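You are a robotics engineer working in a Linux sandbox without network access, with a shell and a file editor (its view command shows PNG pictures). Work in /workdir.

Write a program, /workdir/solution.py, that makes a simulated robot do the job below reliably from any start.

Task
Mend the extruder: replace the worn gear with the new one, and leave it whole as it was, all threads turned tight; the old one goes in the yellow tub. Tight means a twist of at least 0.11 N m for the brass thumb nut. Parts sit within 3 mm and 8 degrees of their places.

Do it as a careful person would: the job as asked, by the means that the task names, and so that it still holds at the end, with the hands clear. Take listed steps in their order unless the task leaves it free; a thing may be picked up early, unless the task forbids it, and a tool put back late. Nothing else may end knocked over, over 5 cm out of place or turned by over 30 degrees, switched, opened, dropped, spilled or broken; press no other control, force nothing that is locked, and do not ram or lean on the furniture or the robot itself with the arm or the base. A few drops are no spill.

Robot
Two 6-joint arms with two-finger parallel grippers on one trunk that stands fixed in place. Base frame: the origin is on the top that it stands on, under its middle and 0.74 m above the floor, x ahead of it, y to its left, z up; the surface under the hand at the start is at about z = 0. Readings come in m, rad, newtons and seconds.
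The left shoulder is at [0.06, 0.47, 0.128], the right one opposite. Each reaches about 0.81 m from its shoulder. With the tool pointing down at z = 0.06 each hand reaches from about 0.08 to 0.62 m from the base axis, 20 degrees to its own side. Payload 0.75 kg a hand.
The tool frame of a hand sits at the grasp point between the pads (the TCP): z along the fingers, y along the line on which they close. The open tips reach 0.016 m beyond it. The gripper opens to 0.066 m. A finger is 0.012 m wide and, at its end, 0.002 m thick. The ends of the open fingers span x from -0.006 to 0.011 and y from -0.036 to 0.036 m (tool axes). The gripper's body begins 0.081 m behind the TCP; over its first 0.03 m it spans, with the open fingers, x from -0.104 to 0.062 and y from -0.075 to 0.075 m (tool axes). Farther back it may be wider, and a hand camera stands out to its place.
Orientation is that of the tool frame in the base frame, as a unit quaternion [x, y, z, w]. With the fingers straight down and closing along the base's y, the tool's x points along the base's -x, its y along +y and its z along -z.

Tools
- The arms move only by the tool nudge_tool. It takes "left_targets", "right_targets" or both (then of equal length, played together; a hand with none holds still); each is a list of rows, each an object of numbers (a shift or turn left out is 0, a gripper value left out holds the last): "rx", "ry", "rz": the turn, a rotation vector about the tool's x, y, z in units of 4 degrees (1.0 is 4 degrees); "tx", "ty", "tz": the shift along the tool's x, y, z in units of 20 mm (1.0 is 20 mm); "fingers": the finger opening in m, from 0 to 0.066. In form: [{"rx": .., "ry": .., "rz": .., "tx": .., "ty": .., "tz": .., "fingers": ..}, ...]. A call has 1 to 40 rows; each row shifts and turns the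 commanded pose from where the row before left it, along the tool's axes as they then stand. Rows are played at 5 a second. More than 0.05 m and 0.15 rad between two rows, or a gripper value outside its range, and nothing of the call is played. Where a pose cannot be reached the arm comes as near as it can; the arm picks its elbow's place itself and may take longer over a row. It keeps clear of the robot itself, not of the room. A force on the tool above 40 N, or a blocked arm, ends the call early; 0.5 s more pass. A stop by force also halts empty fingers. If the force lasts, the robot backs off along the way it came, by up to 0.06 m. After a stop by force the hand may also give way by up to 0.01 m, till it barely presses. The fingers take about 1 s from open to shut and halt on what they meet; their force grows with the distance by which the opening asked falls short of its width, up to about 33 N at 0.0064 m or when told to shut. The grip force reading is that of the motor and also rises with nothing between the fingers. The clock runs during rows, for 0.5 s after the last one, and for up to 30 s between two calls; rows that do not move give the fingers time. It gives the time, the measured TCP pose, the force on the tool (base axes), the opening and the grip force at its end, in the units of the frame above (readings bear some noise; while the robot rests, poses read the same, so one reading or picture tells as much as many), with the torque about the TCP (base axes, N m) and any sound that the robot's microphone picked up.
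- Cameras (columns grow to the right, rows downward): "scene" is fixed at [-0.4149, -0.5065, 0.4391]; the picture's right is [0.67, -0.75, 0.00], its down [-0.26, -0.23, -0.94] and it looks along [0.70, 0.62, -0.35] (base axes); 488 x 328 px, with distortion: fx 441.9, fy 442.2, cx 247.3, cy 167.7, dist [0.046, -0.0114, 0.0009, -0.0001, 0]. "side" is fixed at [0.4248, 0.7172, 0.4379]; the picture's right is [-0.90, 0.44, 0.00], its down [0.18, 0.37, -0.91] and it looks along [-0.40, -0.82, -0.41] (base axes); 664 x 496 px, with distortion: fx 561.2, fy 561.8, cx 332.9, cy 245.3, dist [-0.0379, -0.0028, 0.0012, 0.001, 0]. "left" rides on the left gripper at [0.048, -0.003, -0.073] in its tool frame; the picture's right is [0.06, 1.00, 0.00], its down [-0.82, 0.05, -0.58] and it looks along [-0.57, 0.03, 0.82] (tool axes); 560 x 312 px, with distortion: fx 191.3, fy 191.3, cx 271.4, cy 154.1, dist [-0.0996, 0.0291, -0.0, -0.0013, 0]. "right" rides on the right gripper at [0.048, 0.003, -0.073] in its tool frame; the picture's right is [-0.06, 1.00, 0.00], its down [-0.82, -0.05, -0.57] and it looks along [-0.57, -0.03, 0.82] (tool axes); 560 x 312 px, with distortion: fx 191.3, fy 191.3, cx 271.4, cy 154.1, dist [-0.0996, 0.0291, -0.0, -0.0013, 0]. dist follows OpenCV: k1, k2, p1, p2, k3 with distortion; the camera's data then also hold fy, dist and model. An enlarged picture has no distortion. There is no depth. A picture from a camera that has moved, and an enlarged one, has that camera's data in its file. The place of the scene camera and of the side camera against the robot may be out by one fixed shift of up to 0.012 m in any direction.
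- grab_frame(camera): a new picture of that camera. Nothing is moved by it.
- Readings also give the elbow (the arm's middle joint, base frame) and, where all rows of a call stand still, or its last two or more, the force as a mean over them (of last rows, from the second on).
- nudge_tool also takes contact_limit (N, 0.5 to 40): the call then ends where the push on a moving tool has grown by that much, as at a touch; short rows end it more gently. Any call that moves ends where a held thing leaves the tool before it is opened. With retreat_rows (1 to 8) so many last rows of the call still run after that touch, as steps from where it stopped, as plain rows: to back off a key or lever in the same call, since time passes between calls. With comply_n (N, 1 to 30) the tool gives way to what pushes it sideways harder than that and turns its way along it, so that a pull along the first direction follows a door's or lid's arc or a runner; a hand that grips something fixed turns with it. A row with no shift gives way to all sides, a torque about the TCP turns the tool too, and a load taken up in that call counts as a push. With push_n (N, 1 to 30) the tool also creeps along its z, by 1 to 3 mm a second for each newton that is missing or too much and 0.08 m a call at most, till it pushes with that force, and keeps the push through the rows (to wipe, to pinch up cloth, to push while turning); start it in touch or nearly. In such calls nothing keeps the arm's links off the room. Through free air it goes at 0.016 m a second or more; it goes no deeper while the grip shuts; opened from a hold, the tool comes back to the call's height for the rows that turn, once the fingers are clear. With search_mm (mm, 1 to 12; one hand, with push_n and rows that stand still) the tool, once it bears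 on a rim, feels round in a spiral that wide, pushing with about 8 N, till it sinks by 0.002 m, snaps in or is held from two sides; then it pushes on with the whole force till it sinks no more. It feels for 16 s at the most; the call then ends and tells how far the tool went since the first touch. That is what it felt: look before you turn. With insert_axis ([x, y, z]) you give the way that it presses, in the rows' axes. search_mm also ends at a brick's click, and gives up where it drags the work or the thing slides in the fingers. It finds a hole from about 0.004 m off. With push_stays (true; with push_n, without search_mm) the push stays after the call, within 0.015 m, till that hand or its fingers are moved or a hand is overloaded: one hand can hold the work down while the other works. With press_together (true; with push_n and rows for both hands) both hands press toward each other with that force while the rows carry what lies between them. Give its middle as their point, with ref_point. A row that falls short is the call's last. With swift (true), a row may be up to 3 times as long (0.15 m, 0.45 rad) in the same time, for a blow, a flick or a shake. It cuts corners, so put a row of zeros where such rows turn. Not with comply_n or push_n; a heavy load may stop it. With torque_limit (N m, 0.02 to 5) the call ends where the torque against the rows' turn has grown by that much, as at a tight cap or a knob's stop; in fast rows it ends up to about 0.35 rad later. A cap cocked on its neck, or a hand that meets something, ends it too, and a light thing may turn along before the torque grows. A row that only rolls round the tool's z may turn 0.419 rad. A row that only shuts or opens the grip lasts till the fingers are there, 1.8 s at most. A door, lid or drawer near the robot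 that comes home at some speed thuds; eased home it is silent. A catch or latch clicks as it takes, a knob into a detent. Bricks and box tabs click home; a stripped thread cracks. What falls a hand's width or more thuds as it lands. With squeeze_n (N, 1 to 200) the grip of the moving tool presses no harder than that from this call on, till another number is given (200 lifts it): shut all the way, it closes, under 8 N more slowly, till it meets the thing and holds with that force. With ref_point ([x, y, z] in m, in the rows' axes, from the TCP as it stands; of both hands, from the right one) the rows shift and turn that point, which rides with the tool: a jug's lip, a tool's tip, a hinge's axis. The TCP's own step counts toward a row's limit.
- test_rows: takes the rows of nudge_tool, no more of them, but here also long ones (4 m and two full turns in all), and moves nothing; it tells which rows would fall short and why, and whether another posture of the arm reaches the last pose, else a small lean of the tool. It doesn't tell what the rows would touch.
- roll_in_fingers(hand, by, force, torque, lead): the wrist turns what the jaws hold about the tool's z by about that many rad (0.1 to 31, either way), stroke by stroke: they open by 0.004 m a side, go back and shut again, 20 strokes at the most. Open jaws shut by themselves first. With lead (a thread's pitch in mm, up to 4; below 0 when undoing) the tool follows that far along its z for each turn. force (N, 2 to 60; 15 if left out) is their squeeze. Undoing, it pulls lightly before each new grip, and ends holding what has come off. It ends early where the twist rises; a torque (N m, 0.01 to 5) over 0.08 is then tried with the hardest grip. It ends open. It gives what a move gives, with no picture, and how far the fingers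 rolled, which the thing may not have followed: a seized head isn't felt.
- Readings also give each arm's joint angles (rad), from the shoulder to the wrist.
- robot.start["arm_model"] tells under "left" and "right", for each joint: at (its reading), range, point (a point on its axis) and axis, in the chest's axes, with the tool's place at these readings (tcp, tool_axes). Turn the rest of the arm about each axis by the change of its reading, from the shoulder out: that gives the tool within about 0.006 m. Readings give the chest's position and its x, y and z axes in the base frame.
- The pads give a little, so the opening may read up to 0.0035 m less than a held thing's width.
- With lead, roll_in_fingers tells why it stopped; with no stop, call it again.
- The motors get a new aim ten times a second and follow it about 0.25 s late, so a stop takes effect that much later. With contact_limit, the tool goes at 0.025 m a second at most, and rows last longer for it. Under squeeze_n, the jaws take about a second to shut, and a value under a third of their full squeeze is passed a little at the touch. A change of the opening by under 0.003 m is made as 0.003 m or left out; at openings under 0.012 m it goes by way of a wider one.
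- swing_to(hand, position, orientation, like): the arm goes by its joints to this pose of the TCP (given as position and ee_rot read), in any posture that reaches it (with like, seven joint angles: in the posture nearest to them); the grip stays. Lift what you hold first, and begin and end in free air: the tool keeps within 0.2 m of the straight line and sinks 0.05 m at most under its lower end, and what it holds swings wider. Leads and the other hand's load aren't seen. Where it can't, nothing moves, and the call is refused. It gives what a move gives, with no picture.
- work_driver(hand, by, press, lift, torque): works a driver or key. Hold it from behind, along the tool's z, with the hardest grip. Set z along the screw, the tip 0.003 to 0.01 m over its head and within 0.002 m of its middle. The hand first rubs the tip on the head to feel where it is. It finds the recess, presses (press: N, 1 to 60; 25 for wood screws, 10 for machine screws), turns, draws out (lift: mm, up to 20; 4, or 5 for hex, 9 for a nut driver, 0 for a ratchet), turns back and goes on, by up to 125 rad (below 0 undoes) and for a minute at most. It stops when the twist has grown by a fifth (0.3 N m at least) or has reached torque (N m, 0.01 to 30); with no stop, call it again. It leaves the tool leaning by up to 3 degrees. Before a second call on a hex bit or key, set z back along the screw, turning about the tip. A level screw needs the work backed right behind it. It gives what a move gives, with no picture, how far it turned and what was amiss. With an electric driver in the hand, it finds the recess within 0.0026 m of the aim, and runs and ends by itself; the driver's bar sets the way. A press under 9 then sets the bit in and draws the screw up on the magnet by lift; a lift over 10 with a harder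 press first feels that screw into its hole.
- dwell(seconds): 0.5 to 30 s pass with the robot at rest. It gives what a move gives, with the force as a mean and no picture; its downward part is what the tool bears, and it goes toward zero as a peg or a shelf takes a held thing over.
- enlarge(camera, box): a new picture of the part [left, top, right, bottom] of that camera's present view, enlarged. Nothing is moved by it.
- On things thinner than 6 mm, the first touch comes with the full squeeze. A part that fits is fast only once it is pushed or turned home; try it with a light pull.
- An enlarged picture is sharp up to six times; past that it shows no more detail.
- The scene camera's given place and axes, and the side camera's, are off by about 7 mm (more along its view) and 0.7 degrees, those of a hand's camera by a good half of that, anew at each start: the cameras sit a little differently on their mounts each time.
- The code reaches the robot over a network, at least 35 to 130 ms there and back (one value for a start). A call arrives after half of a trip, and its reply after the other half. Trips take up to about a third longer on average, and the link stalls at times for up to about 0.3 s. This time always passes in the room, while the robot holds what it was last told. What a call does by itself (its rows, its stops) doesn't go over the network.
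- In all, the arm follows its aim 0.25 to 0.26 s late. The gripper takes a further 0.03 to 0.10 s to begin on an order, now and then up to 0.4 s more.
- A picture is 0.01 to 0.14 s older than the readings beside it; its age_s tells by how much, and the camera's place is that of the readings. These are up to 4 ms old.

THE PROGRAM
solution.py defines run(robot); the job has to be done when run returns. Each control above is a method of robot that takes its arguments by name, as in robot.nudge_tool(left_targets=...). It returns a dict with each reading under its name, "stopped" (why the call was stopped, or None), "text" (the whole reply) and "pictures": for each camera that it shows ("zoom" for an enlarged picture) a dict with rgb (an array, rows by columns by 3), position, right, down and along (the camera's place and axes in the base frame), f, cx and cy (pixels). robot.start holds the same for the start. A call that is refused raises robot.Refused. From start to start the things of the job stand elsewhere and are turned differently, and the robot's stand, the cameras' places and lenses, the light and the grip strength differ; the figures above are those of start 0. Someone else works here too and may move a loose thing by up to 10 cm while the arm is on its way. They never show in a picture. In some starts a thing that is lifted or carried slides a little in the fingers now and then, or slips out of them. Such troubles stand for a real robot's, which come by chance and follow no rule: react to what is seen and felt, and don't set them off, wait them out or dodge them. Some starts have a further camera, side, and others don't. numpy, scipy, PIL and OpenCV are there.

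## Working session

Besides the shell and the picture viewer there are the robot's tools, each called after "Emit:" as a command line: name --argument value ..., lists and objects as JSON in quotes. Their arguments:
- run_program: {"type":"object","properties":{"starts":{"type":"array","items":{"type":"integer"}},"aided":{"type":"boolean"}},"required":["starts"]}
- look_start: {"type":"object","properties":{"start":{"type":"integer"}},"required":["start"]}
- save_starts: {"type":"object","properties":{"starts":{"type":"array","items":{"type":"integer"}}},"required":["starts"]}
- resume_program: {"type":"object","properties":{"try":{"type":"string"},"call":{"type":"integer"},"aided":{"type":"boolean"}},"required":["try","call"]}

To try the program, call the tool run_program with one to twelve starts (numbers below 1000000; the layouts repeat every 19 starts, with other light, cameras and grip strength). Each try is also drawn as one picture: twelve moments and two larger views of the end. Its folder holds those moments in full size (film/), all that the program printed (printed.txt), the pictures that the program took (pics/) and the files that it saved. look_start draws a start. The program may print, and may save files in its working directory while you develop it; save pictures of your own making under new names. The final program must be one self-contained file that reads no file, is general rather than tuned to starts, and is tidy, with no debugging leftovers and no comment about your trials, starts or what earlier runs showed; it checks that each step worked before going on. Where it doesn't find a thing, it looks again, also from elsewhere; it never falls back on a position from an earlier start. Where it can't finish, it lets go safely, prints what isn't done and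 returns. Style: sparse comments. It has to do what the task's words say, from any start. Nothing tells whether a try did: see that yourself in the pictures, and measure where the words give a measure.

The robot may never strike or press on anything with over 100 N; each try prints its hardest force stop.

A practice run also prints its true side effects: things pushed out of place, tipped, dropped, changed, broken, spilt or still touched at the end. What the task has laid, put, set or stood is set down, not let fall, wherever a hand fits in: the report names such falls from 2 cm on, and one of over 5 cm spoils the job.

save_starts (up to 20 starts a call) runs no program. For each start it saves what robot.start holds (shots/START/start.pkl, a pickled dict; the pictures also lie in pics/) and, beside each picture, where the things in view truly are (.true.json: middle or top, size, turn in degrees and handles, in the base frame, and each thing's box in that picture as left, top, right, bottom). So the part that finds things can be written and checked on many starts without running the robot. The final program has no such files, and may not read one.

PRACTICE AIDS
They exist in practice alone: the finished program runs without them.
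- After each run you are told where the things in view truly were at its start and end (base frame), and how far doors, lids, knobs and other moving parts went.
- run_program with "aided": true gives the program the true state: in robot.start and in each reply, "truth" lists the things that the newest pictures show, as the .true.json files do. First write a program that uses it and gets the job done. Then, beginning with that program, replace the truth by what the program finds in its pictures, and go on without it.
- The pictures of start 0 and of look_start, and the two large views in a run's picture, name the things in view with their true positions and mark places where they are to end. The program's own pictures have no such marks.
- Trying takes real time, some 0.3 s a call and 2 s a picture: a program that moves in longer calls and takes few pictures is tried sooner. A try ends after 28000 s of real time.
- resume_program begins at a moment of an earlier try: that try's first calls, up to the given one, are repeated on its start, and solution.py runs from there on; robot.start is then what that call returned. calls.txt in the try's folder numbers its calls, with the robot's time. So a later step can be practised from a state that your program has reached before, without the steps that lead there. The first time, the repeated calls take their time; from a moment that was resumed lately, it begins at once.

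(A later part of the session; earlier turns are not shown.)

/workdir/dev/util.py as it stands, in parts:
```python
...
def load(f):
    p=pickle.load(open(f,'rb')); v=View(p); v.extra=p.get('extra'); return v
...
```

```bash
cd /workdir && cat src/e_table.py && head -c 22000 src/f_job.py
```

```text
# ---------------------------------------------------------------- free places

class Table:
    """A map of where the table top is bare, and of the low things on it."""

    CORNER, CELL, SHAPE = np.array([-200.0, -600.0]), 5.0, (160, 240)

    def __init__(self):
        cells = self.CORNER + self.CELL * grid_of(*map(np.arange, self.SHAPE))
        self.points = np.c_[cells, np.zeros(len(cells))].reshape(*self.SHAPE, 3)
        self.bare = np.zeros(self.SHAPE, bool)
        self.low = np.zeros(self.SHAPE, bool)

    def add_view(self, view):
        tone = np.log(cv2.GaussianBlur(view.smooth, (0, 0), 1.0) + 4)
        tone[..., :2] -= tone[..., 2:]
        seen = apply(inv(view.pose), self.points)
        pixels = view.project(seen)
        ok = view.inside(pixels) & (seen[..., 2] > 0)
        u, v = pixels[ok].round().astype(int).T
        clear = view.mask[v, u] == 0
        ok[ok], tone = clear, tone[v, u][clear]
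        usual = tone[np.linalg.norm(self.points[ok][:, :2] - view.pose[:2, 3], axis=1) < 300]
        red, green, light = (tone - np.median(usual[usual[:, 0] > np.percentile(usual[:, 0], 40)], axis=0)).T
        self.bare[ok] |= (red > -0.1) & (red < 0.25) & (np.abs(green - 0.65 * red) < 0.07) & (light > -0.7)

    def box(self, t, half):
        return (np.abs(apply(inv(t), self.points)[..., :2]) < half).all(-1)

    def disc(self, t, radius):
        return np.linalg.norm(self.points[..., :2] - t[:2, 3], axis=-1) < radius

    def tall(self):
        """Whatever is neither bare table nor known to be low, and the robot's trunk."""
        unknown = cv2.morphologyEx(np.uint8(~self.bare & ~self.low), cv2.MORPH_OPEN, np.ones((3, 3), np.uint8))
        return (unknown > 0) | self.disc(np.eye(4), 52)

    def gaps(self, blocked, points):
        """How far the points are from the nearest blocked cell."""
        distance = self.CELL * cv2.distanceTransform(np.uint8(~blocked), cv2.DIST_L2, 5)
        index = ((points[..., :2] - self.CORNER) / self.CELL).round().astype(int).clip(0, np.array(self.SHAPE) - 1)
        return distance[index[..., 0], index[..., 1]]

    def spots(self, blocked, tall, span, heading_at):
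        """Free places with headings for the hand, and how much room each has to spare.

        The span is the half size of a part with the open fingers beside it."""
        at = self.points[::3, ::3].reshape(-1, 3)
        at = at[self.gaps(blocked, at) > min(span)]
        places = [shift(*p) @ turn(heading_at(p) + aside) for p in at for aside in (0, 30, -30, 60, -60)]
        if not places:
            return []
        fingers = grid_of(np.linspace(-span[0], span[0], 5), np.linspace(-span[1], span[1], 7), [0])
        body = grid_of(np.linspace(-62, 104, 10), np.linspace(-75, 75, 9), [0])
        room = np.minimum(self.gaps(blocked, np.array([apply(t, fingers) for t in places])).min(1),
                          self.gaps(tall, np.array([apply(t, body) for t in places])).min(1))
        return [(t, spare) for t, spare in zip(places, room) if spare > 0]


# ---------------------------------------------------------------- the job

TRAVEL = 150.0
LOOKOUTS = [(200, 220), (200, 390), (110, 250), (290, 250)]
STROKE, THREAD, PITCH, SEAT = 330.0, 2200.0, 0.7, 98.0
TIGHT = ((1, 0.25), (3, 0.17), (8, 0.135))

# Doubts of a guessed pose: across, up (mm), tilt, yaw (degrees).
UNKNOWN, ROUGH, NEARBY, CLOSE = (24, 15, 4, 90), (18, 4, 1, 12), (8, 3, 0.6, 3), (5, 2, 0.4, 2)
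HELD_PLATE, HELD_ROUND = (3, 2.5, 4, 1), (2.25, 2.5, 0.3, 0)


class Part:
    """A part, its home on the stand and how it is gripped; `place` is where it lies loose."""

    def __init__(self, model, home, grip, width, opening, forward=3.0, aside=0.0):
        self.model, self.name, self.home = model, model.name, home
        self.grip, self.width, self.opening, self.forward, self.aside = grip, width, opening, forward, aside
        self.place = self.heading = None

    def tool_at(self, t, heading, above=0.0):
        """The tool's pose for gripping the part at t; the heading is in the room."""
        return t @ turn(heading - yaw_of(t)) @ shift(self.forward, 0, self.grip + above) @ FLIP


class Nut(Part):
    """A thumb nut; `out` is how far it is turned up from its seat, `idle` the twists of its free run."""

    def __init__(self, stud):
        super().__init__(NUT, shift(*stud, SEAT), 21.5, 18.6, 38, forward=0)
        self.out, self.idle = 0.0, []

    def set_out(self, degrees):
        self.out = degrees
        self.home[2, 3] = SEAT + np.clip(degrees, 0, THREAD) / 360 * PITCH


class Job:
    def __init__(self, robot):
        self.arms = [Arm(robot, side) for side in ("left", "right")]
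        self.nuts = [Nut(stud) for stud in STUDS]
        self.plates = [Part(SINK, shift(z=70), 18, 41, 58), Part(FAN, shift(z=82), 18.5, 41.4, 58),
                       Part(GUARD, shift(z=92), 17.8, 41.4, 58)]
        self.worn, self.new = [Part(model, shift(z=52), 24, 11.2, 24, aside=33) for model in (WORN, NEW)]
        self.mounted = [self.worn] + self.plates + self.nuts
        self.table = Table()
        self.stand = self.dish = self.tub = self.relay = None
        self.active = self.arms[0]

    # ---- moving

    def use(self, arm):
        """Only one hand at a time works over the table."""
        if self.active is not arm:
            self.park(self.active)
        self.active = arm

    def park(self, arm):
        self.travel(arm, downward((200, 390 * arm.sign, 280), -90 * arm.sign))

    def travel(self, arm, target):
        """Up, across above everything, and down."""
        here, way = arm.tool, []
        if apart(here, target) > 12 or abs(wrap(yaw_of(here @ FLIP) - yaw_of(target @ FLIP))) > 15:
            if here[2, 3] < TRAVEL - 4:
                arm.move(shift(z=TRAVEL - here[2, 3]) @ here, step=10)
            arm.unwind()
            if target[2, 3] < TRAVEL - 4:
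                way = [shift(z=TRAVEL - target[2, 3]) @ target]
        for t in way + [target]:
            arm.move(t, step=25 if t[2, 3] > TRAVEL - 5 else 10)

    def over(self, t, heading, back, height):
        return shift(*t[:2, 3], height) @ turn(heading) @ shift(-back) @ FLIP

    def facing(self, arm, t, period=180):
        """The heading along t's x that suits the arm best."""
        natural = arm.heading_to(t[:3, 3])
        return natural + wrap(yaw_of(t) - natural, period)

    # ---- looking

    def stand_model(self):
        return stand_model([(part.model, part.home) for part in self.mounted])

    def sight(self, arm, model, guess, doubt):
        view = arm.look(apply(guess, model.corners(doubt[0] + 3)))
        return match(view, model, guess, doubt, arm.load_boxes())

    def find(self, arm, model, guess, radius, doubt=ROUGH, allowed=lambda t: True, first=()):
        """Searches round the guess, from one viewpoint after another."""
        heading = arm.heading_to(guess[:3, 3])
        near = [self.over(guess, heading + aside, back, 250)
                for aside, back in ((0, 100), (0, 20), (0, 170), (45, 100), (-45, 100))]
        yaws = np.arange(0, model.period or 1, 10)
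        for viewpoint in list(first) + near + self.lookouts(arm):
            if not arm.reaches(viewpoint):
                continue
            self.travel(arm, viewpoint)
            view = arm.look(apply(guess, model.corners(radius)))
            for score, t in search(view, upright(guess), model.outline, radius, model.step, yaws, 4):
                if score > 0.28 and allowed(t):
                    seen = self.sight(arm, model, t, doubt)
                    if seen is not None:
                        return nearest_turn(seen, yaw_of(guess), model.period)
        raise Trouble(f"the {model.name} is nowhere to be seen")

    def lookouts(self, arm):
        return [downward((x, y * arm.sign, 280), -90 * arm.sign) for x, y in LOOKOUTS]

    def see_stand(self, arm, doubt=NEARBY):
        """Updates the stand's pose from where the hand is; tells whether it was seen."""
        seen = self.sight(arm, self.stand_model(), self.stand, doubt)
        if seen is not None:
            self.stand = seen if arm.load else arm.level(seen)
        return seen is not None

    def go_to_stand(self, arm, pose_for):
        """Travels to a pose that depends on the stand's, until the stand is seen where it was expected."""
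        self.use(arm)
        for _ in range(4):
            before = self.stand
            self.travel(arm, pose_for())
            if not self.see_stand(arm, ROUGH):
                self.stand = self.find(arm, self.stand_model(), self.stand, 130, (18, 4, 1, 90))
            elif apart(before, self.stand) < 8:
                return
        raise Trouble("the extruder doesn't stay in its place")

    def survey(self):
        for arm in self.arms:
            self.park(arm)
        for arm in self.arms:
            arm.calibrate()
            first = self.stand
            guess, radius = (shift(220, 0), 210) if first is None else (first, 110)
            seen = self.find(arm, self.stand_model(), guess, radius, UNKNOWN, first=self.lookouts(arm)[:1])
            self.stand = arm.level(seen)
            for aside in (40, -40, 0):
                heading = arm.heading_to(self.stand[:3, 3]) + aside
                viewpoint = self.over(self.stand, heading, 60, 200)
                viewpoint = viewpoint if arm.reaches(viewpoint) else self.over(self.stand, heading, 140, 200)
                if arm.reaches(viewpoint):
                    self.travel(arm, viewpoint)
                    self.see_stand(arm, (24, 8, 3, 8))
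            if first is not None and apart(first, self.stand) < 30:
                self.stand = arm.rebase(first[:2, 3] - self.stand[:2, 3]) @ self.stand
            self.table.low |= self.table.box(self.stand, (80, 65))
            for lookout in self.lookouts(arm)[:2]:
                self.travel(arm, lookout)
                self.table.add_view(arm.picture())
        self.dish, self.tub = self.find_tray(DISH), self.find_tray(TUB)
        self.new.place = self.dish @ shift(z=4)
        if not all(arm.works_at(self.stand) for arm in self.arms):
            self.relay = self.spot_for(self.new, self.arms)

    def find_tray(self, model):
        for arm in self.arms[::1 if model is DISH else -1]:
            self.use(arm)
            try:
                seen = self.find(arm, model, shift(220, 250 * arm.sign), 200, first=self.lookouts(arm)[1::-1],
                                 allowed=lambda t: apart(t, self.stand) > 80)
            except Trouble:
                continue
            self.table.low |= self.table.box(seen, 80)
            return upright(seen)
        raise Trouble(f"the {model.name} is nowhere to be seen")

    def spot_for(self, part, arms):
        """A bare place for the part near the stand, which these hands reach."""
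        table = self.table
        tall = table.tall() | table.disc(self.stand, 36)
        blocked = tall | ~table.bare & table.low | table.box(self.stand, (68, 53))
        blocked |= table.box(self.dish, 62) | table.box(self.tub, 62)
        for other in self.nuts + self.plates + [self.worn, self.new]:
            if other.place is not None and other is not part:
                blocked |= table.box(other.place, other.model.half + 2)
        if self.relay is not None and len(arms) == 1:
            blocked |= table.disc(self.relay, 32)
        span = (max(part.model.half + 4, 16), part.opening / 2 + 12)
        spots = table.spots(blocked, tall, span, arms[0].heading_to)
        spots.sort(key=lambda s: apart(s[0], self.stand) - 8 * min(s[1], 15))
        for t, _ in spots:
            if all(arm.works_at(t) for arm in arms):
                return t
        raise Trouble(f"no free place for the {part.name}")

    # ---- handling

    def grip(self, arm, part, at):
        """Shuts the fingers on the part, which lies at that pose."""
        arm.fingers(0)
        if abs(arm.width - part.width) > 2.5:
            arm.fingers(part.opening)
            return False
        held = inv(arm.tool) @ at
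        held[1, 3] = 0
        arm.load, arm.held = part, held
        return True

    def release(self, arm):
        part, at = arm.load, arm.tool @ arm.held
        arm.load = None
        arm.fingers(part.opening)
        return at

    def check_load(self, arm):
        """Looks how the part sits in the fingers, where it may have slid."""
        model, guess = arm.load.model, arm.tool @ arm.held
        view = arm.look(apply(guess, model.corners(8)))
        seen = match(view, model, guess, HELD_PLATE if model.period else HELD_ROUND, heights=spread(7.5, 2.5))
        if seen is not None:
            arm.held = inv(arm.tool) @ seen

    def take_off(self, arm, part):
        """Takes a plate or the gear off the stand."""
        heading = lambda: self.facing(arm, self.stand) + part.aside
        tool = lambda above: part.tool_at(self.stand @ part.home, heading(), above)
        arm.fingers(part.opening)
        for _ in range(3):
            self.go_to_stand(arm, lambda: tool(TRAVEL - part.home[2, 3] - part.grip))
            arm.move(tool(16), step=10)
            if not self.see_stand(arm):
                continue
            arm.settle(tool(13), 1.2)
            arm.descend(tool(0))
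            if self.grip(arm, part, self.stand @ part.home):
                self.mounted.remove(part)
                arm.move(shift(z=(STUD_TOP if part.model.period else SHAFT_TOP) + 6 - part.home[2, 3]) @ arm.tool,
                         step=3, free=False)
                return
        raise Trouble(f"the {part.name} can't be gripped")

    def set_down(self, arm, spot):
        """Sets the held part down, its x along the spot's, which is the hand's heading."""
        part = arm.load
        self.travel(arm, part.tool_at(spot, yaw_of(spot), TRAVEL - part.grip - spot[2, 3]))
        self.check_load(arm)
        rest = spot @ turn(yaw_of(arm.tool @ arm.held) - yaw_of(spot)) @ inv(arm.held)
        arm.move(shift(z=10) @ rest, step=12)
        arm.move(shift(z=-3) @ rest, step=3, free=False)
        part.place, part.heading = upright(self.release(arm)), yaw_of(spot)
        arm.move(shift(z=30) @ arm.tool, step=8)
        seen = self.sight(arm, part.model, part.place, NEARBY)
        if seen is not None:
            part.place = upright(seen)

    def pick_up(self, arm, part):
        """Takes a part that lies loose."""
        self.use(arm)
        arm.fingers(part.opening)
        model = part.model

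        def tool(above):
            natural = arm.heading_to(part.place[:3, 3])
            heading = natural if part.heading is None else natural + wrap(part.heading - natural, 180)
            if model.period:
                heading += wrap(yaw_of(part.place) - heading, model.period)
            return part.tool_at(part.place, heading, above)

        for _ in range(5):
            for above, doubt in ((70, ROUGH), (model.height + 6, NEARBY)):
                self.travel(arm, tool(above))
                seen = self.sight(arm, model, part.place, doubt)
                if seen is None:
                    part.place = upright(self.find(arm, model, part.place, 120, allowed=self.in_the_open))
                    break
                part.place = upright(seen)
            else:
                arm.settle(tool(model.height + 2), 1.2)
                arm.descend(tool(0))
                if self.grip(arm, part, part.place):
                    part.place = None
                    arm.move(shift(z=30) @ arm.tool, step=8)
                    self.check_load(arm)
                    return
        raise Trouble(f"the {part.name} can't be picked up")

    def in_the_open(self, t):
        return self.table.gaps(self.table.tall(), t[:3, 3]) > 0

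    def put_on(self, arm, part):
        """Lowers the held part over the studs or the shaft and lets it go."""
        tip = SHAFT_TOP if part.model is NEW else STUD_TOP
        rest = part.home[2, 3]

        def tool(height):
            t = self.stand @ shift(*part.home[:2, 3], height)
            heading = self.facing(arm, self.stand) + part.aside
            own = yaw_of(downward((0, 0, 0), heading) @ arm.held) - yaw_of(t)
            return t @ turn(180 * round(own / 180) if part.model.period else own) @ inv(arm.held)

        def sinks(height, below):
            arm.move(tool(height), step=3, free=False)
            if part.model.period:
                self.check_load(arm)
            at = (inv(self.stand) @ arm.tool @ arm.held)[:3, 3]
            return at[2] < below and np.linalg.norm(at[:2] - part.home[:2, 3]) < 3

        for _ in range(12):
            self.go_to_stand(arm, lambda: tool(TRAVEL - part.grip))
            arm.move(tool(tip + 8), step=10)
            self.check_load(arm)
            if not self.see_stand(arm, CLOSE) or not arm.settle(tool(tip + 3), 0.7, 1.5):
                continue
            if part.model is NUT:
                seated = sinks(tip - 5.5, tip - 1.4)
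            else:
                seated = any(sinks(tip - depth, tip - 3.5) for depth in (5.5, 8)) and sinks(rest - 2, rest + 2.5)
            if seated:
                return self.leave_at_home(arm, part)
        raise Trouble(f"the {part.name} doesn't go on")

    def leave_at_home(self, arm, part):
        part.place = self.release(arm)
        arm.move(shift(z=20) @ arm.tool, step=8)
        if not self.is_home(arm, part):
            raise Dropped(f"the {part.name} isn't in its place")

    def is_home(self, arm, part):
        """Whether the part is seen in its place on the stand, where it is then counted."""
        others = [other for other in self.mounted if other is not part]
        self.mounted = others + [part]
        self.see_stand(arm)
        home = self.stand @ part.home
        seen = self.sight(arm, part.model, home, NEARBY)
        if seen is None or apart(seen, home) > 3 or abs(seen[2, 3] - home[2, 3]) > 5:
            self.mounted = others
            return False
        part.place = None
        return True

    # ---- nuts

    def wind(self, arm, nut, start):
        """Rolls the open hand to the start of a stroke and grips the nut."""
        arm.load = None
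        arm.send(arm.rest_rows() + [{"fingers": nut.opening / 1000}] + arm.roll_rows(start - arm.roll))
        for _ in range(4):
            if not self.see_stand(arm):
                self.above_nut(arm, nut)
                arm.send(arm.rest_rows() + arm.roll_rows(start - arm.roll))
                continue
            target = nut.tool_at(self.stand @ nut.home, yaw_of(arm.tool @ FLIP), (SEAT - nut.home[2, 3]) / 4)
            if arm.tool[2, 3] > target[2, 3] + 15:
                arm.move(shift(z=10) @ target, step=8)
                continue
            arm.settle(target @ shift(0.5), 0.85)
            if self.grip(arm, nut, self.stand @ nut.home):
                return
        raise Trouble("the thumb nut can't be gripped")

    def above_nut(self, arm, nut):
        self.go_to_stand(arm, lambda: nut.tool_at(self.stand @ nut.home, self.facing(arm, self.stand), 28))

    def unscrew(self, arm, nut):
        """Turns the nut until it can be lifted off."""
        arm.fingers(nut.opening)
        self.above_nut(arm, nut)
        for _ in range(11):
            self.wind(arm, nut, STROKE / 2)
            arm.send(arm.roll_rows(-STROKE))
            nut.set_out(nut.out + STROKE)
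            if nut.out > THREAD:
                before = arm.tool[2, 3]
                arm.move(shift(z=3) @ arm.tool, step=2, free=False)
                if arm.tool[2, 3] > before + 1.5:
                    self.mounted.remove(nut)
                    nut.set_out(THREAD)
                    arm.move(shift(z=12) @ arm.tool, step=4)
                    return
        raise Trouble("a thumb nut doesn't come off")

    def screw_on(self, arm, nut):
        """Turns the nut down until the twist stays well above that of its free run."""
        for _ in range(12):
            self.wind(arm, nut, -STROKE / 2)
            arm.move(shift(z=-2) @ arm.tool, step=2, free=False)
            end, twists = nut.out - STROKE, [0.0]
            while nut.out > end:
                step = min(5 if twists[-1] > 0.05 else max(nut.out - 300, 12), nut.out - end)
                arm.send(arm.roll_rows(step))
                nut.set_out(nut.out - step)
                twists.append(-arm.twist - np.median(nut.idle) if len(nut.idle) >= 4 else 0.0)
                if twists[-1] < 0.05:
                    nut.idle.append(-arm.twist)
                if any(len(twists) > n and min(np.mean(twists[-n:]), twists[-1] + 0.03) > level for n, level in TIGHT):
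                    nut.set_out(0.0)
                    return self.leave_at_home(arm, nut)
        raise Trouble("a thumb nut doesn't turn tight")

    # ---- the steps

    def nearest(self, t):
        return min(self.arms, key=lambda arm: arm.distance_to(t[:3, 3]))

    def hand_over(self, arm, other):
        """Passes the held part to the other hand by way of the table."""
        part = arm.load
        self.set_down(arm, self.spot_for(part, [arm, other]))
        self.pick_up(other, part)

    def recover(self, arm, part):
        """Finds a part that has slipped out of the fingers."""
        arm.fingers(part.opening)
        self.travel(arm, shift(z=max(TRAVEL - arm.tool[2, 3], 0)) @ arm.tool)
        guess, part.place, part.heading = part.place, None, None
        if apart(guess, self.stand) < 40:
            for aside, back in ((part.aside, 0), (part.aside, 25), (-40, 0)):
                self.travel(arm, self.over(guess, self.facing(arm, self.stand) + aside, back, TRAVEL))
                if self.is_home(arm, part):
                    return
        part.place = upright(self.find(arm, part.model, shift(z=-guess[2, 3]) @ guess, 120, allowed=self.in_the_open))

    def persist(self, step, part):
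        for _ in range(6):
            try:
                return step(part)
            except Dropped:
                self.recover(self.active, part)
        raise Trouble(f"the {part.name} keeps slipping")

    def fetch(self, part, arm):
        """Gets the part into that hand, if need be by way of the other."""
        at = self.stand if part in self.mounted else part.place
        first = arm if arm.works_at(at) else self.nearest(at)
        if part not in self.mounted:
            self.pick_up(first, part)
        elif part.model is NUT:
            self.unscrew(first, part)
        else:
            self.take_off(first, part)
        if first is not arm:
            self.hand_over(first, arm)

    def lay_aside(self, part):
        arm = self.nearest(self.stand)
        self.fetch(part, arm)
        self.set_down(arm, self.spot_for(part, [arm]))

    def see_tub(self, arm):
        self.travel(arm, self.over(self.tub, arm.heading_to(self.tub[:3, 3]), 90, TRAVEL))
        seen = self.sight(arm, TUB, self.tub, ROUGH)
        self.tub = upright(self.find(arm, TUB, self.tub, 120) if seen is None else seen)

    def discard(self, part):
        arm = self.nearest(self.tub)
        for _ in range(4):
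            if part.place is not None and np.abs((inv(self.tub) @ part.place)[:2, 3]).max() < 55:
                return
            self.fetch(part, arm)
            self.see_tub(arm)
            self.set_down(arm, shift(*self.tub[:2, 3], 4) @ turn(arm.heading_to(self.tub[:3, 3])))
            self.see_tub(arm)
        raise Trouble(f"the {part.name} doesn't stay in the tub")

    def mount(self, part):
        arm = self.nearest(self.stand)
        if part not in self.mounted:
            if not arm.works_at(part.place) and self.nearest(part.place).works_at(self.stand):
                arm = self.nearest(part.place)
            self.fetch(part, arm)
            self.put_on(arm, part)
        if part.model is NUT:
            self.screw_on(self.active, part)

    def steps(self):
        """What is to be done, in words and as a call."""
        plan = [("take off the {}", self.lay_aside, part) for part in self.nuts + self.plates[::-1]]
        plan += [("put the {} in the tub", self.discard, self.worn)]
        plan += [("fit the {}", self.mount, part) for part in [self.new] + self.plates + self.nuts[::-1]]
        return [("look round", self.survey)] + [(words.format(part.name), partial(self.persist, step, part))
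                                                for words, step, part in plan]

    def withdraw(self):
        """Sets down what is still held and takes the hands away."""
        arm = self.active
        if arm.load in self.mounted:
            self.release(arm)
        elif arm.load:
            self.set_down(arm, self.spot_for(arm.load, [arm]))
        for arm in self.arms:
            self.park(arm)


def run(robot):
    job = Job(robot)
    steps = job.steps()
    try:
        while steps:
            steps[0][1]()
            del steps[0]
    except (Trouble, Dropped, robot.Refused) as trouble:
        print(f"Stopped: {trouble}. Not done: {'; '.join(words for words, _ in steps)}.")
    try:
        job.withdraw()
```

```bash
cd /workdir && tail -n 8 src/f_job.py; cat dev/mk.sh; cat dev/w1.py; cat dev/rec.py; cat dev/tm.py; cat dev/util.py; cat dev/s1.py; ls; ls tries | tail -30
```

```text
            steps[0][1]()
            del steps[0]
    except (Trouble, Dropped, robot.Refused) as trouble:
        print(f"Stopped: {trouble}. Not done: {'; '.join(words for words, _ in steps)}.")
    try:
        job.withdraw()
    except (Trouble, Dropped, robot.Refused) as trouble:
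        print(f"The hand isn't clear: {trouble}.")
#!/bin/bash
# mk.sh [-m markfile] files...
cd /workdir; M=""; if [ "$1" = -m ]; then M=$2; shift 2; fi
cat src/*.py dev/rec.py "$@" > solution.py
if [ -n "$M" ]; then python3 -c "
import base64,zlib;print('STATE =',base64.b64encode(zlib.compress(open('$M','rb').read())))" >> solution.py; fi
python3 -c "exec(open('solution.py').read())"

import traceback
LOG = dict(n=0, depth=0, robot=None, t=0.0, arm=None)
NOTES = []
def say(*a):
    l = '%4.0f c%-3d ' % (LOG['t'], LOG['robot'].n[0]) + ' ' * LOG['depth'] + ' '.join(str(x) for x in a); print(l)
    if a[0] in ('DROP', 'END', '  TRUE', '  found'): NOTES.append(l)
def ps(t):
    return 'None' if t is None else '(%.1f %.1f %.1f y%.1f t%.1f)' % (*t[:3, 3], yaw_of(t), tilt_of(t))
def brief(x):
    if isinstance(x, Arm): return x.side[0].upper()
    if isinstance(x, (Part, Model)): return x.name
    if isinstance(x, np.ndarray) and x.shape == (4, 4): return ps(x)
    if isinstance(x, float): return '%.1f' % x
    if isinstance(x, list): return '[' + ','.join(brief(y) for y in x) + ']'
    return '' if callable(x) else str(x)
def traced(cls, name, post=None):
    f = getattr(cls, name)
    def g(self, *a, **k):
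        say(name, *[brief(x) for x in a]); LOG['depth'] += 1
        try:
            r = f(self, *a, **k)
            if post: say('->', post(self, r, *a))
            return r
        finally: LOG['depth'] -= 1
    setattr(cls, name, g)
_read = Arm.read
def read(self, reply):
    _read(self, reply); LOG['t'] = reply['time']
    if reply.get('truth'): LOG['truth'] = reply['truth']
    if reply.get('stopped'): say('STOPPED', self.side, reply['stopped'], 'F', self.force, 'w %.1f' % self.width)
Arm.read = read
_pic = Arm.picture
def picture(self, box=None):
    v = _pic(self, box); LOG['n'] += 1; v.n = LOG['n']; LOG['arm'] = self
    keep('p%03d' % v.n, self, v, truth=LOG.get('truth'), load=self.load and self.load.name, held=self.held); return v
Arm.picture = picture
_Fit = Fit.__init__
def fit_init(self, *a, **k):
    _Fit(self, *a, **k); LOG['fit'] = self
Fit.__init__ = fit_init
_near = fit_near
def fit_near(*a, **k):
    LOG['fit'] = None; r = _near(*a, **k); LOG['fits'].append((r, LOG['fit'])); return r
_match = match
def match(view, model, guess, doubt, hiding=(), **k):
    LOG['fits'] = []
    r = _match(view, model, guess, doubt, hiding, **k)
    (_, got), f = ([x for x in LOG['fits'] if x[0][1] is r] or [max(LOG['fits'], key=lambda x: x[0][0])])[0]
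    pickle.dump(dict(guess=guess, doubt=doubt, hiding=hiding, got=got, name=model.name, edges=model.edges.astype(np.float32), outline=len(model.outline), boxes=model.boxes, ok=r is not None), open('m%03d_%s.pkl' % (view.n, model.name[:4].strip()), 'wb'))
    say('p%03d' % view.n, model.name, 'ok' if r is not None else 'FAIL', '' if f is None else 'sh %.2f n %d %s d %s' % (f.share, f.count, ps(got), to_vec(inv(guess) @ got) * (1, 1, 1, 57.3, 57.3, 57.3)))
    return r
_settle = Arm.settle
def settle(self, *a, **k):
    n = LOG['robot'].n[0]; m = _settle(self, *a, **k); say('settle', LOG['robot'].n[0] - n, m, to_vec(inv(a[0]) @ self.tool) * (1, 1, 1, 57.3, 57.3, 57.3)); return m
_desc = Arm.descend
def descend(self, t):
    n = LOG['robot'].n[0]; _desc(self, t); say('descend', LOG['robot'].n[0] - n, to_vec(inv(t) @ self.tool)[:3])
Arm.descend = descend
_mv = Arm.move
def move(self, *a, **k):
    r = _mv(self, *a, **k)
    if self.load and k.get('free') is False and LOG.get('job'): say('  at', ps(inv(LOG['job'].stand) @ self.tool @ self.held), 'F', self.force)
    return r
Arm.move = move
Arm.settle = settle
for n in 'recover survey find_tray find take_off set_down pick_up put_on unscrew screw_on hand_over see_tub'.split():
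    if hasattr(Job, n): traced(Job, n)
traced(Job, 'is_home', lambda s, r, *a: r)
traced(Job, 'spot_for', lambda s, r, *a: ps(r))
traced(Job, 'grip', lambda s, r, arm, part, *a: '%s w %.1f F %s held %s' % (r, arm.width, arm.force, ps(arm.held @ np.eye(4)) if r else ''))
traced(Job, 'release', lambda s, r, arm, *a: '%s in stand %s F %s' % (ps(r), ps(inv(s.stand) @ r), arm.force))
_rr = Arm.send
def send(self, rows, **o):
    r = _rr(self, rows, **o)
    if self.load is not None and self.load.model is NUT and 'rz' in rows[-1] and len(rows[-1]) == 1: say('roll %.0f twist %.3f w %.1f' % (self.roll, self.twist, self.width))
    return r
Arm.send = send
_rec = Job.recover
def recover(self, arm, part):
    say('DROP', part.name, 'from', ps(part.place), 'stand', ps(self.stand))
    try: _rec(self, arm, part)
    finally:
        for t in LOG.get('truth', []):
            if 'centre' in t and (part.name.split()[-1] in t['name'] or 'motor' in t['name']): say('  TRUE', t['name'], t['centre'], t['yaw'], 'tilt', t.get('tilt'))
        say('  found', ps(part.place), part in self.mounted)
Job.recover = recover
def run(robot):
    robot, state = restore(robot); LOG['robot'] = robot
    job = Job(robot) if state is None else state
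    LOG['job'] = job
    if state is not None:
        LOG["n"] = 500; job.table.points = Table().points
        for p in job.nuts + job.plates + [job.worn, job.new]: p.model = [m for m in (NUT, SINK, FAN, GUARD, WORN, NEW) if m.name == p.name][0]
    try:
        job.done = getattr(job, 'done', 0)
        while job.done < len(job.steps()):
            mark(job.done, robot, job)
            job.steps()[job.done][1](); job.done += 1
        job.withdraw()
        say('END')
    except Exception:
        print(traceback.format_exc()[-900:]); NOTES.append(traceback.format_exc().splitlines()[-1])
    print(' ' * 2200)
    print('\n'.join(NOTES)[-900:])


import pickle, time
np.set_printoptions(precision=2, suppress=True, linewidth=200)
def keep(name, arm, view, **extra):
    cv2.imwrite(name + '.jpg', view.rgb[..., ::-1], [1, 97, cv2.IMWRITE_JPEG_SAMPLING_FACTOR, cv2.IMWRITE_JPEG_SAMPLING_FACTOR_444])
    v = View.__new__(View); v.__dict__.update(view.__dict__); d = dict(v.__dict__); d.pop('smooth'); d.pop('rgb'); d.pop('mask', 0)
    pickle.dump(dict(view=d, q=arm.q, tool=arm.tool, eye=arm.eye, width=arm.width, side=arm.side, bias=arm.bias, **extra), open(name + '.pkl', 'wb'))
def truth(reply, name, k=0):
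    t = [t for t in reply['truth'] if t['name'] == name and 'centre' in t][k]
    return shift(*(1000 * np.array(t['centre']))) @ turn(t['yaw'])
import base64, zlib, io
class Count:
    def __init__(s, robot, n=0): s.__dict__['r'] = robot; s.__dict__['n'] = [n]
    def __getattr__(s, k):
        v = getattr(s.r, k)
        if k in ('start', 'Refused'): return v
        def f(**kw):
            s.n[0] += 1; return v(**kw)
        return f
class Pk(pickle.Pickler):
    def persistent_id(s, o):
        if isinstance(o, Count): return ('robot',)
        if isinstance(o, type) and globals().get(o.__name__) is o and o.__module__ == __name__: return ('class', o.__name__)
        if isinstance(o, np.ndarray) and o.ndim == 3 and o.size > 1e5: return ('blank', o.shape, o.dtype.str)
    def reducer_override(s, o):
        if not isinstance(o, type) and type(o).__module__ == __name__ and not callable(o): return (object.__new__, (type(o),), o.__dict__)
        return NotImplemented
def mark(name, robot, state):
    with open(f'mark_{name}_{robot.n[0]}.bin', 'wb') as f: Pk(f, 4).dump((robot.n[0], state))
def restore(robot):
    c = Count(robot)
    if 'STATE' not in globals(): return c, None
    u = type('U', (pickle.Unpickler,), {'persistent_load': lambda s, p: c if p[0] == 'robot' else globals()[p[1]] if p[0] == 'class' else np.zeros(p[1], p[2])})
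    c.n[0], state = u(io.BytesIO(zlib.decompress(base64.b64decode(STATE)))).load()
    return c, state
exec(open('/workdir/dev/util.py').read())
exec(open('/workdir/dev/rec.py').read())
def getjob(run,step):
    f=glob.glob('/workdir/runs/%s/mark_%d_*.bin'%(run,step))[0]
    u=type('U',(pickle.Unpickler,),{'persistent_load':lambda s,p: None if p[0]=='robot' else globals()[p[1]] if p[0]=='class' else np.zeros(p[1],p[2])})
    job=u(open(f,'rb')).load()[1]
    for p in job.nuts+job.plates+[job.worn,job.new]: p.model=[m for m in (NUT,SINK,FAN,GUARD,WORN,NEW) if m.name==p.name][0]
    job.table.points=Table().points; return job
def drawmap(job,extra=()):
    T=job.table; im=np.zeros(T.SHAPE+(3,),np.uint8); im[T.bare]=(170,170,170); im[T.low&~T.bare]=(160,80,0); im[T.tall()]=(0,0,120)
    s=3; im=cv2.resize(im,None,fx=s,fy=s,interpolation=0); px=lambda p:tuple(((np.array(p[:2])-T.CORNER)/T.CELL*s+s/2).astype(int)[::-1].tolist())
    def sq(t,h,c): cv2.polylines(im,[np.array([px(p) for p in apply(t,[(h[0],h[1],0),(h[0],-h[1],0),(-h[0],-h[1],0),(-h[0],h[1],0)])])],True,c,1)
    sq(job.stand,(65,50),(255,255,0)); sq(job.tub,(60,60),(0,255,255)); sq(job.dish,(60,60),(255,255,255))
    for a in job.arms:
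        for r in (170,548): cv2.circle(im,px(a.chain.points[0]),int(r/T.CELL*s),(0,160,0),1)
    for p in job.nuts+job.plates+[job.worn,job.new]:
        if p.place is not None: sq(p.place,(p.model.half,)*2,(255,0,255))
    if job.relay is not None: cv2.circle(im,px(job.relay[:3,3]),int(32/5*s),(0,128,255),1)
    for t in extra: sq(t,(21,21),(0,255,0))
    return im[::-1,::-1].copy()
if __name__=='__main__':
    cv2.imwrite('/workdir/pics/m.png',grid([drawmap(getjob(*(a.split(':')[0],int(a.split(':')[1])))) for a in sys.argv[1:]],2))
import pickle,glob,os,sys
for _f in sorted(glob.glob('/workdir/src/*.py')):
    if os.path.basename(_f)[0] in os.environ.get('PARTS','abcdefghijklmnopqrstuvw'): exec(compile(open(_f).read(),_f,'exec'))
np.set_printoptions(precision=2,suppress=True,linewidth=200)
def load(f):
    p=pickle.load(open(f,'rb')); v=View(p); v.extra=p.get('extra'); return v
def grid(ims,cols):
    ims=list(ims)
    while len(ims)%cols: ims.append(ims[0]*0)
    return np.vstack([np.hstack(ims[i:i+cols]) for i in range(0,len(ims),cols)])
def bgr(v,s=1,g=0.75):
    im=cv2.resize(v.rgb[...,::-1],None,fx=s,fy=s,interpolation=cv2.INTER_CUBIC); return (255*(im/255.)**g).astype(np.uint8)
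def dots(im,us,s,col,r=18):
    for u in us: cv2.circle(im,tuple(((u+.5)*s*16-8).astype(int)),r,col,-1,cv2.LINE_AA,4)
    return im
def draw(v,t,E,s=1.5,boxes=(),mask=None,im=None,txt=None):
    im=bgr(v,s) if im is None else im
    E=E[visible(v,t,E,boxes,mask)]
    if len(E):
        n,tg,w=find_edges(v,t,E,3); u=v.project(apply(t,E[:,:3])); g=(w>0)&(np.abs(((tg-u)*n).sum(1))<1.5)
        dots(im,u[g],s,(255,255,0)); dots(im,u[~g],s,(0,0,255))
    if txt: cv2.putText(im,txt,(4,14),0,0.5,(0,255,255))
    return im
def ortho(v,T,z,half,res=0.1,c=(0,0),st=None):
    n=int(round(2*half/res)); x=-half+np.arange(n)*res; X,Y=np.meshgrid(x+c[0],-x+c[1]); m=v.project(apply(T,np.stack([X,Y,X*0+z],-1))).astype(np.float32)
    im=cv2.remap(v.rgb[...,::-1],m[...,0],m[...,1],cv2.INTER_CUBIC); im=(255*(im/255.)**0.65).astype(np.uint8)
    st=st or (5 if half>12 else 2)
    for g in range(-100,101,st):
        for ax in (0,1):
            i=int(round((g-c[0]+half)/res)) if ax==0 else int(round((half-g+c[1])/res))
            if 0<=i<len(x):
                sl=(slice(None,None,4),i) if ax==0 else (i,slice(None,None,4)); im[sl]=(255,255,0)
                cv2.putText(im,str(g),(i+1,10) if ax==0 else (0,i-2),0,0.35,(0,255,255))
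    return im
def bundle(groups,Ts,model,par,free,boxes=(),rngs=(8,6,4,3,3),prior=None,T0=None,quiet=False,pprior=0.3):
    """groups[i]: list of (view,arg,mask) sharing pose Ts[i]; model(par,arg)->edges"""
    par=dict(par); nv=len(groups); nf=len(free); T0=list(Ts) if T0 is None else T0; Ts=list(Ts)
    for rng in rngs:
        M=[]
        for i,g in enumerate(groups):
            for v,arg,mask in g:
                E=model(par,arg); ok=visible(v,Ts[i],E,boxes(arg) if callable(boxes) else boxes,mask)
                if ok.any(): M.append((i,v,arg,ok,*find_edges(v,Ts[i],E[ok],rng)))
        for it in range(4):
            H=np.eye(6*nv+nf)*1e-6; b=np.zeros(6*nv+nf); sc=max(rng/1.5*0.75**it,0.6); st=[]; cache={}
            for i,v,arg,ok,n,tg,w in M:
                key=repr(arg)
                if key not in cache: cache[key]=[model(par,arg)]+[model({**par,k:par[k]+1e-3},arg) for k in free]
                Es=cache[key]; u,Jm=pixel_jacobian(v,Ts[i],Es[0][ok,:3],n); r=((tg-u)*n).sum(1)
                Jm=np.c_[tuple([Jm]+[((v.project(apply(Ts[i],e[ok,:3]))-u)*n).sum(1)/1e-3 for e in Es[1:]])]
                ww=w/(1+(r/sc)**2)**2; ix=np.r_[6*i+np.arange(6),6*nv+np.arange(nf)].astype(int)
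                H[np.ix_(ix,ix)]+=Jm.T@(Jm*ww[:,None]); b[ix]+=Jm.T@(ww*r)
                good=(w>0)&(np.abs(r)<1.5); st.append((good.mean(),np.sqrt(np.mean(r[good]**2)) if good.any() else 9))
            if prior is not None:
                K=1/np.r_[prior[:3],np.radians(prior[3:])]**2
                for i in range(nv):
                    ix=6*i+np.arange(6); H[ix,ix]+=K; b[ix]-=K*to_vec(inv(T0[i])@Ts[i])
            ix=6*nv+np.arange(nf); H[ix,ix]+=pprior
            d=np.linalg.solve(H,b); Ts=[T@from_vec(d[6*i:6*i+6]) for i,T in enumerate(Ts)]
            for j,k in enumerate(free): par[k]+=d[6*nv+j]
    if not quiet:
        sd=np.sqrt(np.diag(np.linalg.inv(H))[6*nv:])*0.4
        print(', '.join('%s=%.2f(%.2f)'%(k,par[k],s) for k,s in zip(free,sd))); st=np.array(st); print('share mean %.2f min %.2f rms %.2f'%(st[:,0].mean(),st[:,0].min(),st[:,1].mean()))
    return Ts,par
def rload(f):
    d=pickle.load(open(f,'rb')); v=View.__new__(View); v.__dict__.update(d['view'])
    if 'rgb' not in d['view']: v.rgb=cv2.imread(f[:-4]+'.jpg')[...,::-1].copy()
    v.smooth=cv2.GaussianBlur(v.rgb.astype(np.float32),(0,0),0.7); d['v']=v
    d['mask']=v.mask=hull_mask(v,[apply(inv(d['eye']),p) for p in finger_outline(d['width'])]); return d
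exec(open('/workdir/dev/util.py').read())
from multiprocessing import Pool
cv2.setNumThreads(1)
def model_of(m):
    M=Model('e',66,111,180,7,m['edges'][:m['outline']].astype(float),[m['edges'][m['outline']:].astype(float)],m['boxes'],least=60); return M
def one(run):
    S=[]
    for f in sorted(glob.glob(run+'/m*_extr.pkl')):
        m=pickle.load(open(f,'rb')); pf=run+'/p'+os.path.basename(f)[1:4]+'.pkl'; d=pickle.load(open(pf,'rb'))
        if m['ok']: S.append((m,pf,d))
    out=[]
    for i,(m,pf,d) in enumerate(S):
        if not d['load'] or m['doubt'][0]>6: continue
        nxt=[s for s in S[i+1:] if not s[2]['load']][:1]; prv=[s for s in S[:i] if not s[2]['load'] and s[2]['side']==d['side']][-1]
        if not nxt or nxt[0][2]['side']!=d['side']: continue
        ref=nxt[0][0]['got']; v=rload(pf)['v']; M=model_of(m); g=m['guess']; res=[]
        top=lambda t: apply(t,(0,0,50))
        def lean(like):
            t=like@turn(yaw_of(g)-yaw_of(like)); t[:2,3]+=(top(g)-top(t))[:2]; return t
        for guess,doubt in [(g,m['doubt'])]+[(lean(l),(5,u,t,2)) for l in (np.eye(4),prv[0]['got']) for u,t in ((2,0.4),(0.6,0.15),(0.3,0.06))]:
            sh,t=fit_near(v,M,guess,doubt,m['hiding']); res.append(np.r_[d['tool'][:3,:3].T@(apply(t,(0,0,106))-apply(ref,(0,0,106))),sh])
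        out.append((d['load'],pf[14:],np.array(res)))
    return out
if __name__=='__main__':
    R=sum(Pool(2).map(one,sorted(glob.glob('/workdir/runs/02[123]_*'))),[])
    for k in ('new gear','heat sink','fan','guard','thumb nut'):
        A=np.array([r[2] for r in R if r[0]==k]); print(k,len(A))
        for j in range(A.shape[1]): print('  ',j,'mean',A[:,j].mean(0),'sd',A[:,j].std(0),'max',np.abs(A[:,j,:2]).max(0),'min sh %.2f'%A[:,j,3].min())
dev
pics
runs
shots
solution.py
src
start0ls: cannot access 'tries': No such file or directory
```

```bash
cd /workdir && ls runs | tr '\n' ' '; python3 dev/tm.py 023_start65:4 023_start60:6 && ls runs/023_start65 | grep -v '^[pm][0-9]'; python3 - <<'E'
import pickle
L=pickle.load(open('/workdir/dev/layouts.pkl','rb'))
print(type(L)); 
k=list(L)[8] if isinstance(L,dict) else 8
print(L[k])
E
```

```text
002_start0 003_start0 004_start0 005_start4 005_start7 006_start4 006_start9 007_start4 007_start9 008_start4 008_start9 009_start11 009_start4 009_start7 010_start4 011_start4 012_start4 013_start4 014_start4 015_start4 015_start7 016_start7 017_start19 017_start20 017_start21 017_start22 017_start24 017_start27 017_start28 017_start29 017_start31 017_start32 017_start35 017_start36 018_start38 018_start42 018_start43 019_start38 019_start39 019_start40 019_start41 019_start44 019_start45 019_start46 019_start47 020_start39 020_start41 020_start45 021_start41 021_start44 021_start45 021_start46 021_start47 021_start48 021_start49 021_start50 021_start51 021_start52 021_start53 021_start54 022_start41 022_start52 023_start55 023_start56 023_start57 023_start58 023_start59 023_start60 023_start61 023_start62 023_start63 023_start64 023_start65 023_start66 calls.txt
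film
film.png
mark_0_2.bin
mark_1_45.bin
mark_2_99.bin
mark_3_154.bin
mark_4_174.bin
pics
printed.txt
solution.py
<class 'dict'>
{'extruder motor': {'name': 'extruder motor', 'centre': [0.142, -0.092, 0.053], 'size': [0.13, 0.1, 0.106], 'yaw': -136.0, 'tilt': 0, 'foot_top_z': [0.0, 0.106]}, 'idler lever': {'name': 'idler lever', 'centre': [0.125, -0.097, 0.06], 'size': [0.011, 0.057, 0.02], 'yaw': -136.0, 'tilt': 0, 'foot_top_z': [0.05, 0.07]}, 'aluminium spacer': {'name': 'aluminium spacer', 'centre': [0.142, -0.07, 0.06], 'size': [0.011, 0.011, 0.02], 'yaw': -136.0, 'tilt': 0, 'foot_top_z': [0.05, 0.07]}, 'heat sink': {'name': 'heat sink', 'centre': [0.142, -0.092, 0.076], 'size': [0.042, 0.042, 0.012], 'yaw': -136.0, 'tilt': 0, 'foot_top_z': [0.07, 0.082]}, 'cooling fan': {'name': 'cooling fan', 'centre': [0.142, -0.092, 0.087], 'size': [0.042, 0.042, 0.01], 'yaw': -136.0, 'tilt': 0, 'foot_top_z': [0.082, 0.092]}, 'fan guard': {'name': 'fan guard', 'centre': [0.142, -0.092, 0.095], 'size': [0.042, 0.042, 0.006], 'yaw': -136.0, 'tilt': 0, 'foot_top_z': [0.092, 0.098]}, 'new gear': {'name': 'new gear', 'centre': [0.123, 0.233, 0.012], 'size': [0.012, 0.012, 0.016], 'yaw': -98.0, 'tilt': 0, 'foot_top_z': [0.004, 0.02]}, 'brass thumb nut': {'name': 'brass thumb nut', 'centre': [0.141, -0.114, 0.104], 'size': [0.02, 0.02, 0.013], 'yaw': -136.0, 'tilt': 0, 'foot_top_z': [0.098, 0.111]}, 'teal t-shirt': {'name': 'teal t-shirt', 'centre': [0.307, -0.602, 0.048], 'corners': [[0.217, -0.531, 0.007], [0.243, -0.75, 0.011], [0.392, -0.703, 0.006], [0.371, -0.527, 0.065]], 'top_z': 0.148, 'own_corners': [[0.213, -0.611, 0.007], [0.318, -0.583, 0.006], [0.227, -0.732, 0.016], [0.238, -0.543, 0.005]], 'lies_open': 0.12, 'neck': [0.418, -0.635, 0.009]}, 'wash basket': {'name': 'wash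 basket', 'centre': [0.315, -0.625, 0.043], 'size': [0.3, 0.24, 0.085], 'yaw': -90.0, 'tilt': 0, 'foot_top_z': [0.0, 0.085]}, 'yellow tub': {'name': 'yellow tub', 'centre': [0.14, -0.29, 0.015], 'size': [0.12, 0.12, 0.03], 'yaw': -68.0, 'tilt': 0, 'foot_top_z': [0.0, 0.03]}, 'extruder leaflet': {'name': 'extruder leaflet', 'centre': [0.391, -0.142, 0.133], 'size': [0.42, 0.193, 0.265], 'yaw': -100.0, 'tilt': 0, 'foot_top_z': [0.0, 0.265], 'box': [-37, 18, 110, 138]}, 'spare part dish': {'name': 'spare part dish', 'centre': [0.123, 0.233, 0.006], 'size': [0.12, 0.12, 0.012], 'yaw': -98.0, 'tilt': 0, 'foot_top_z': [0.0, 0.012]}}
```

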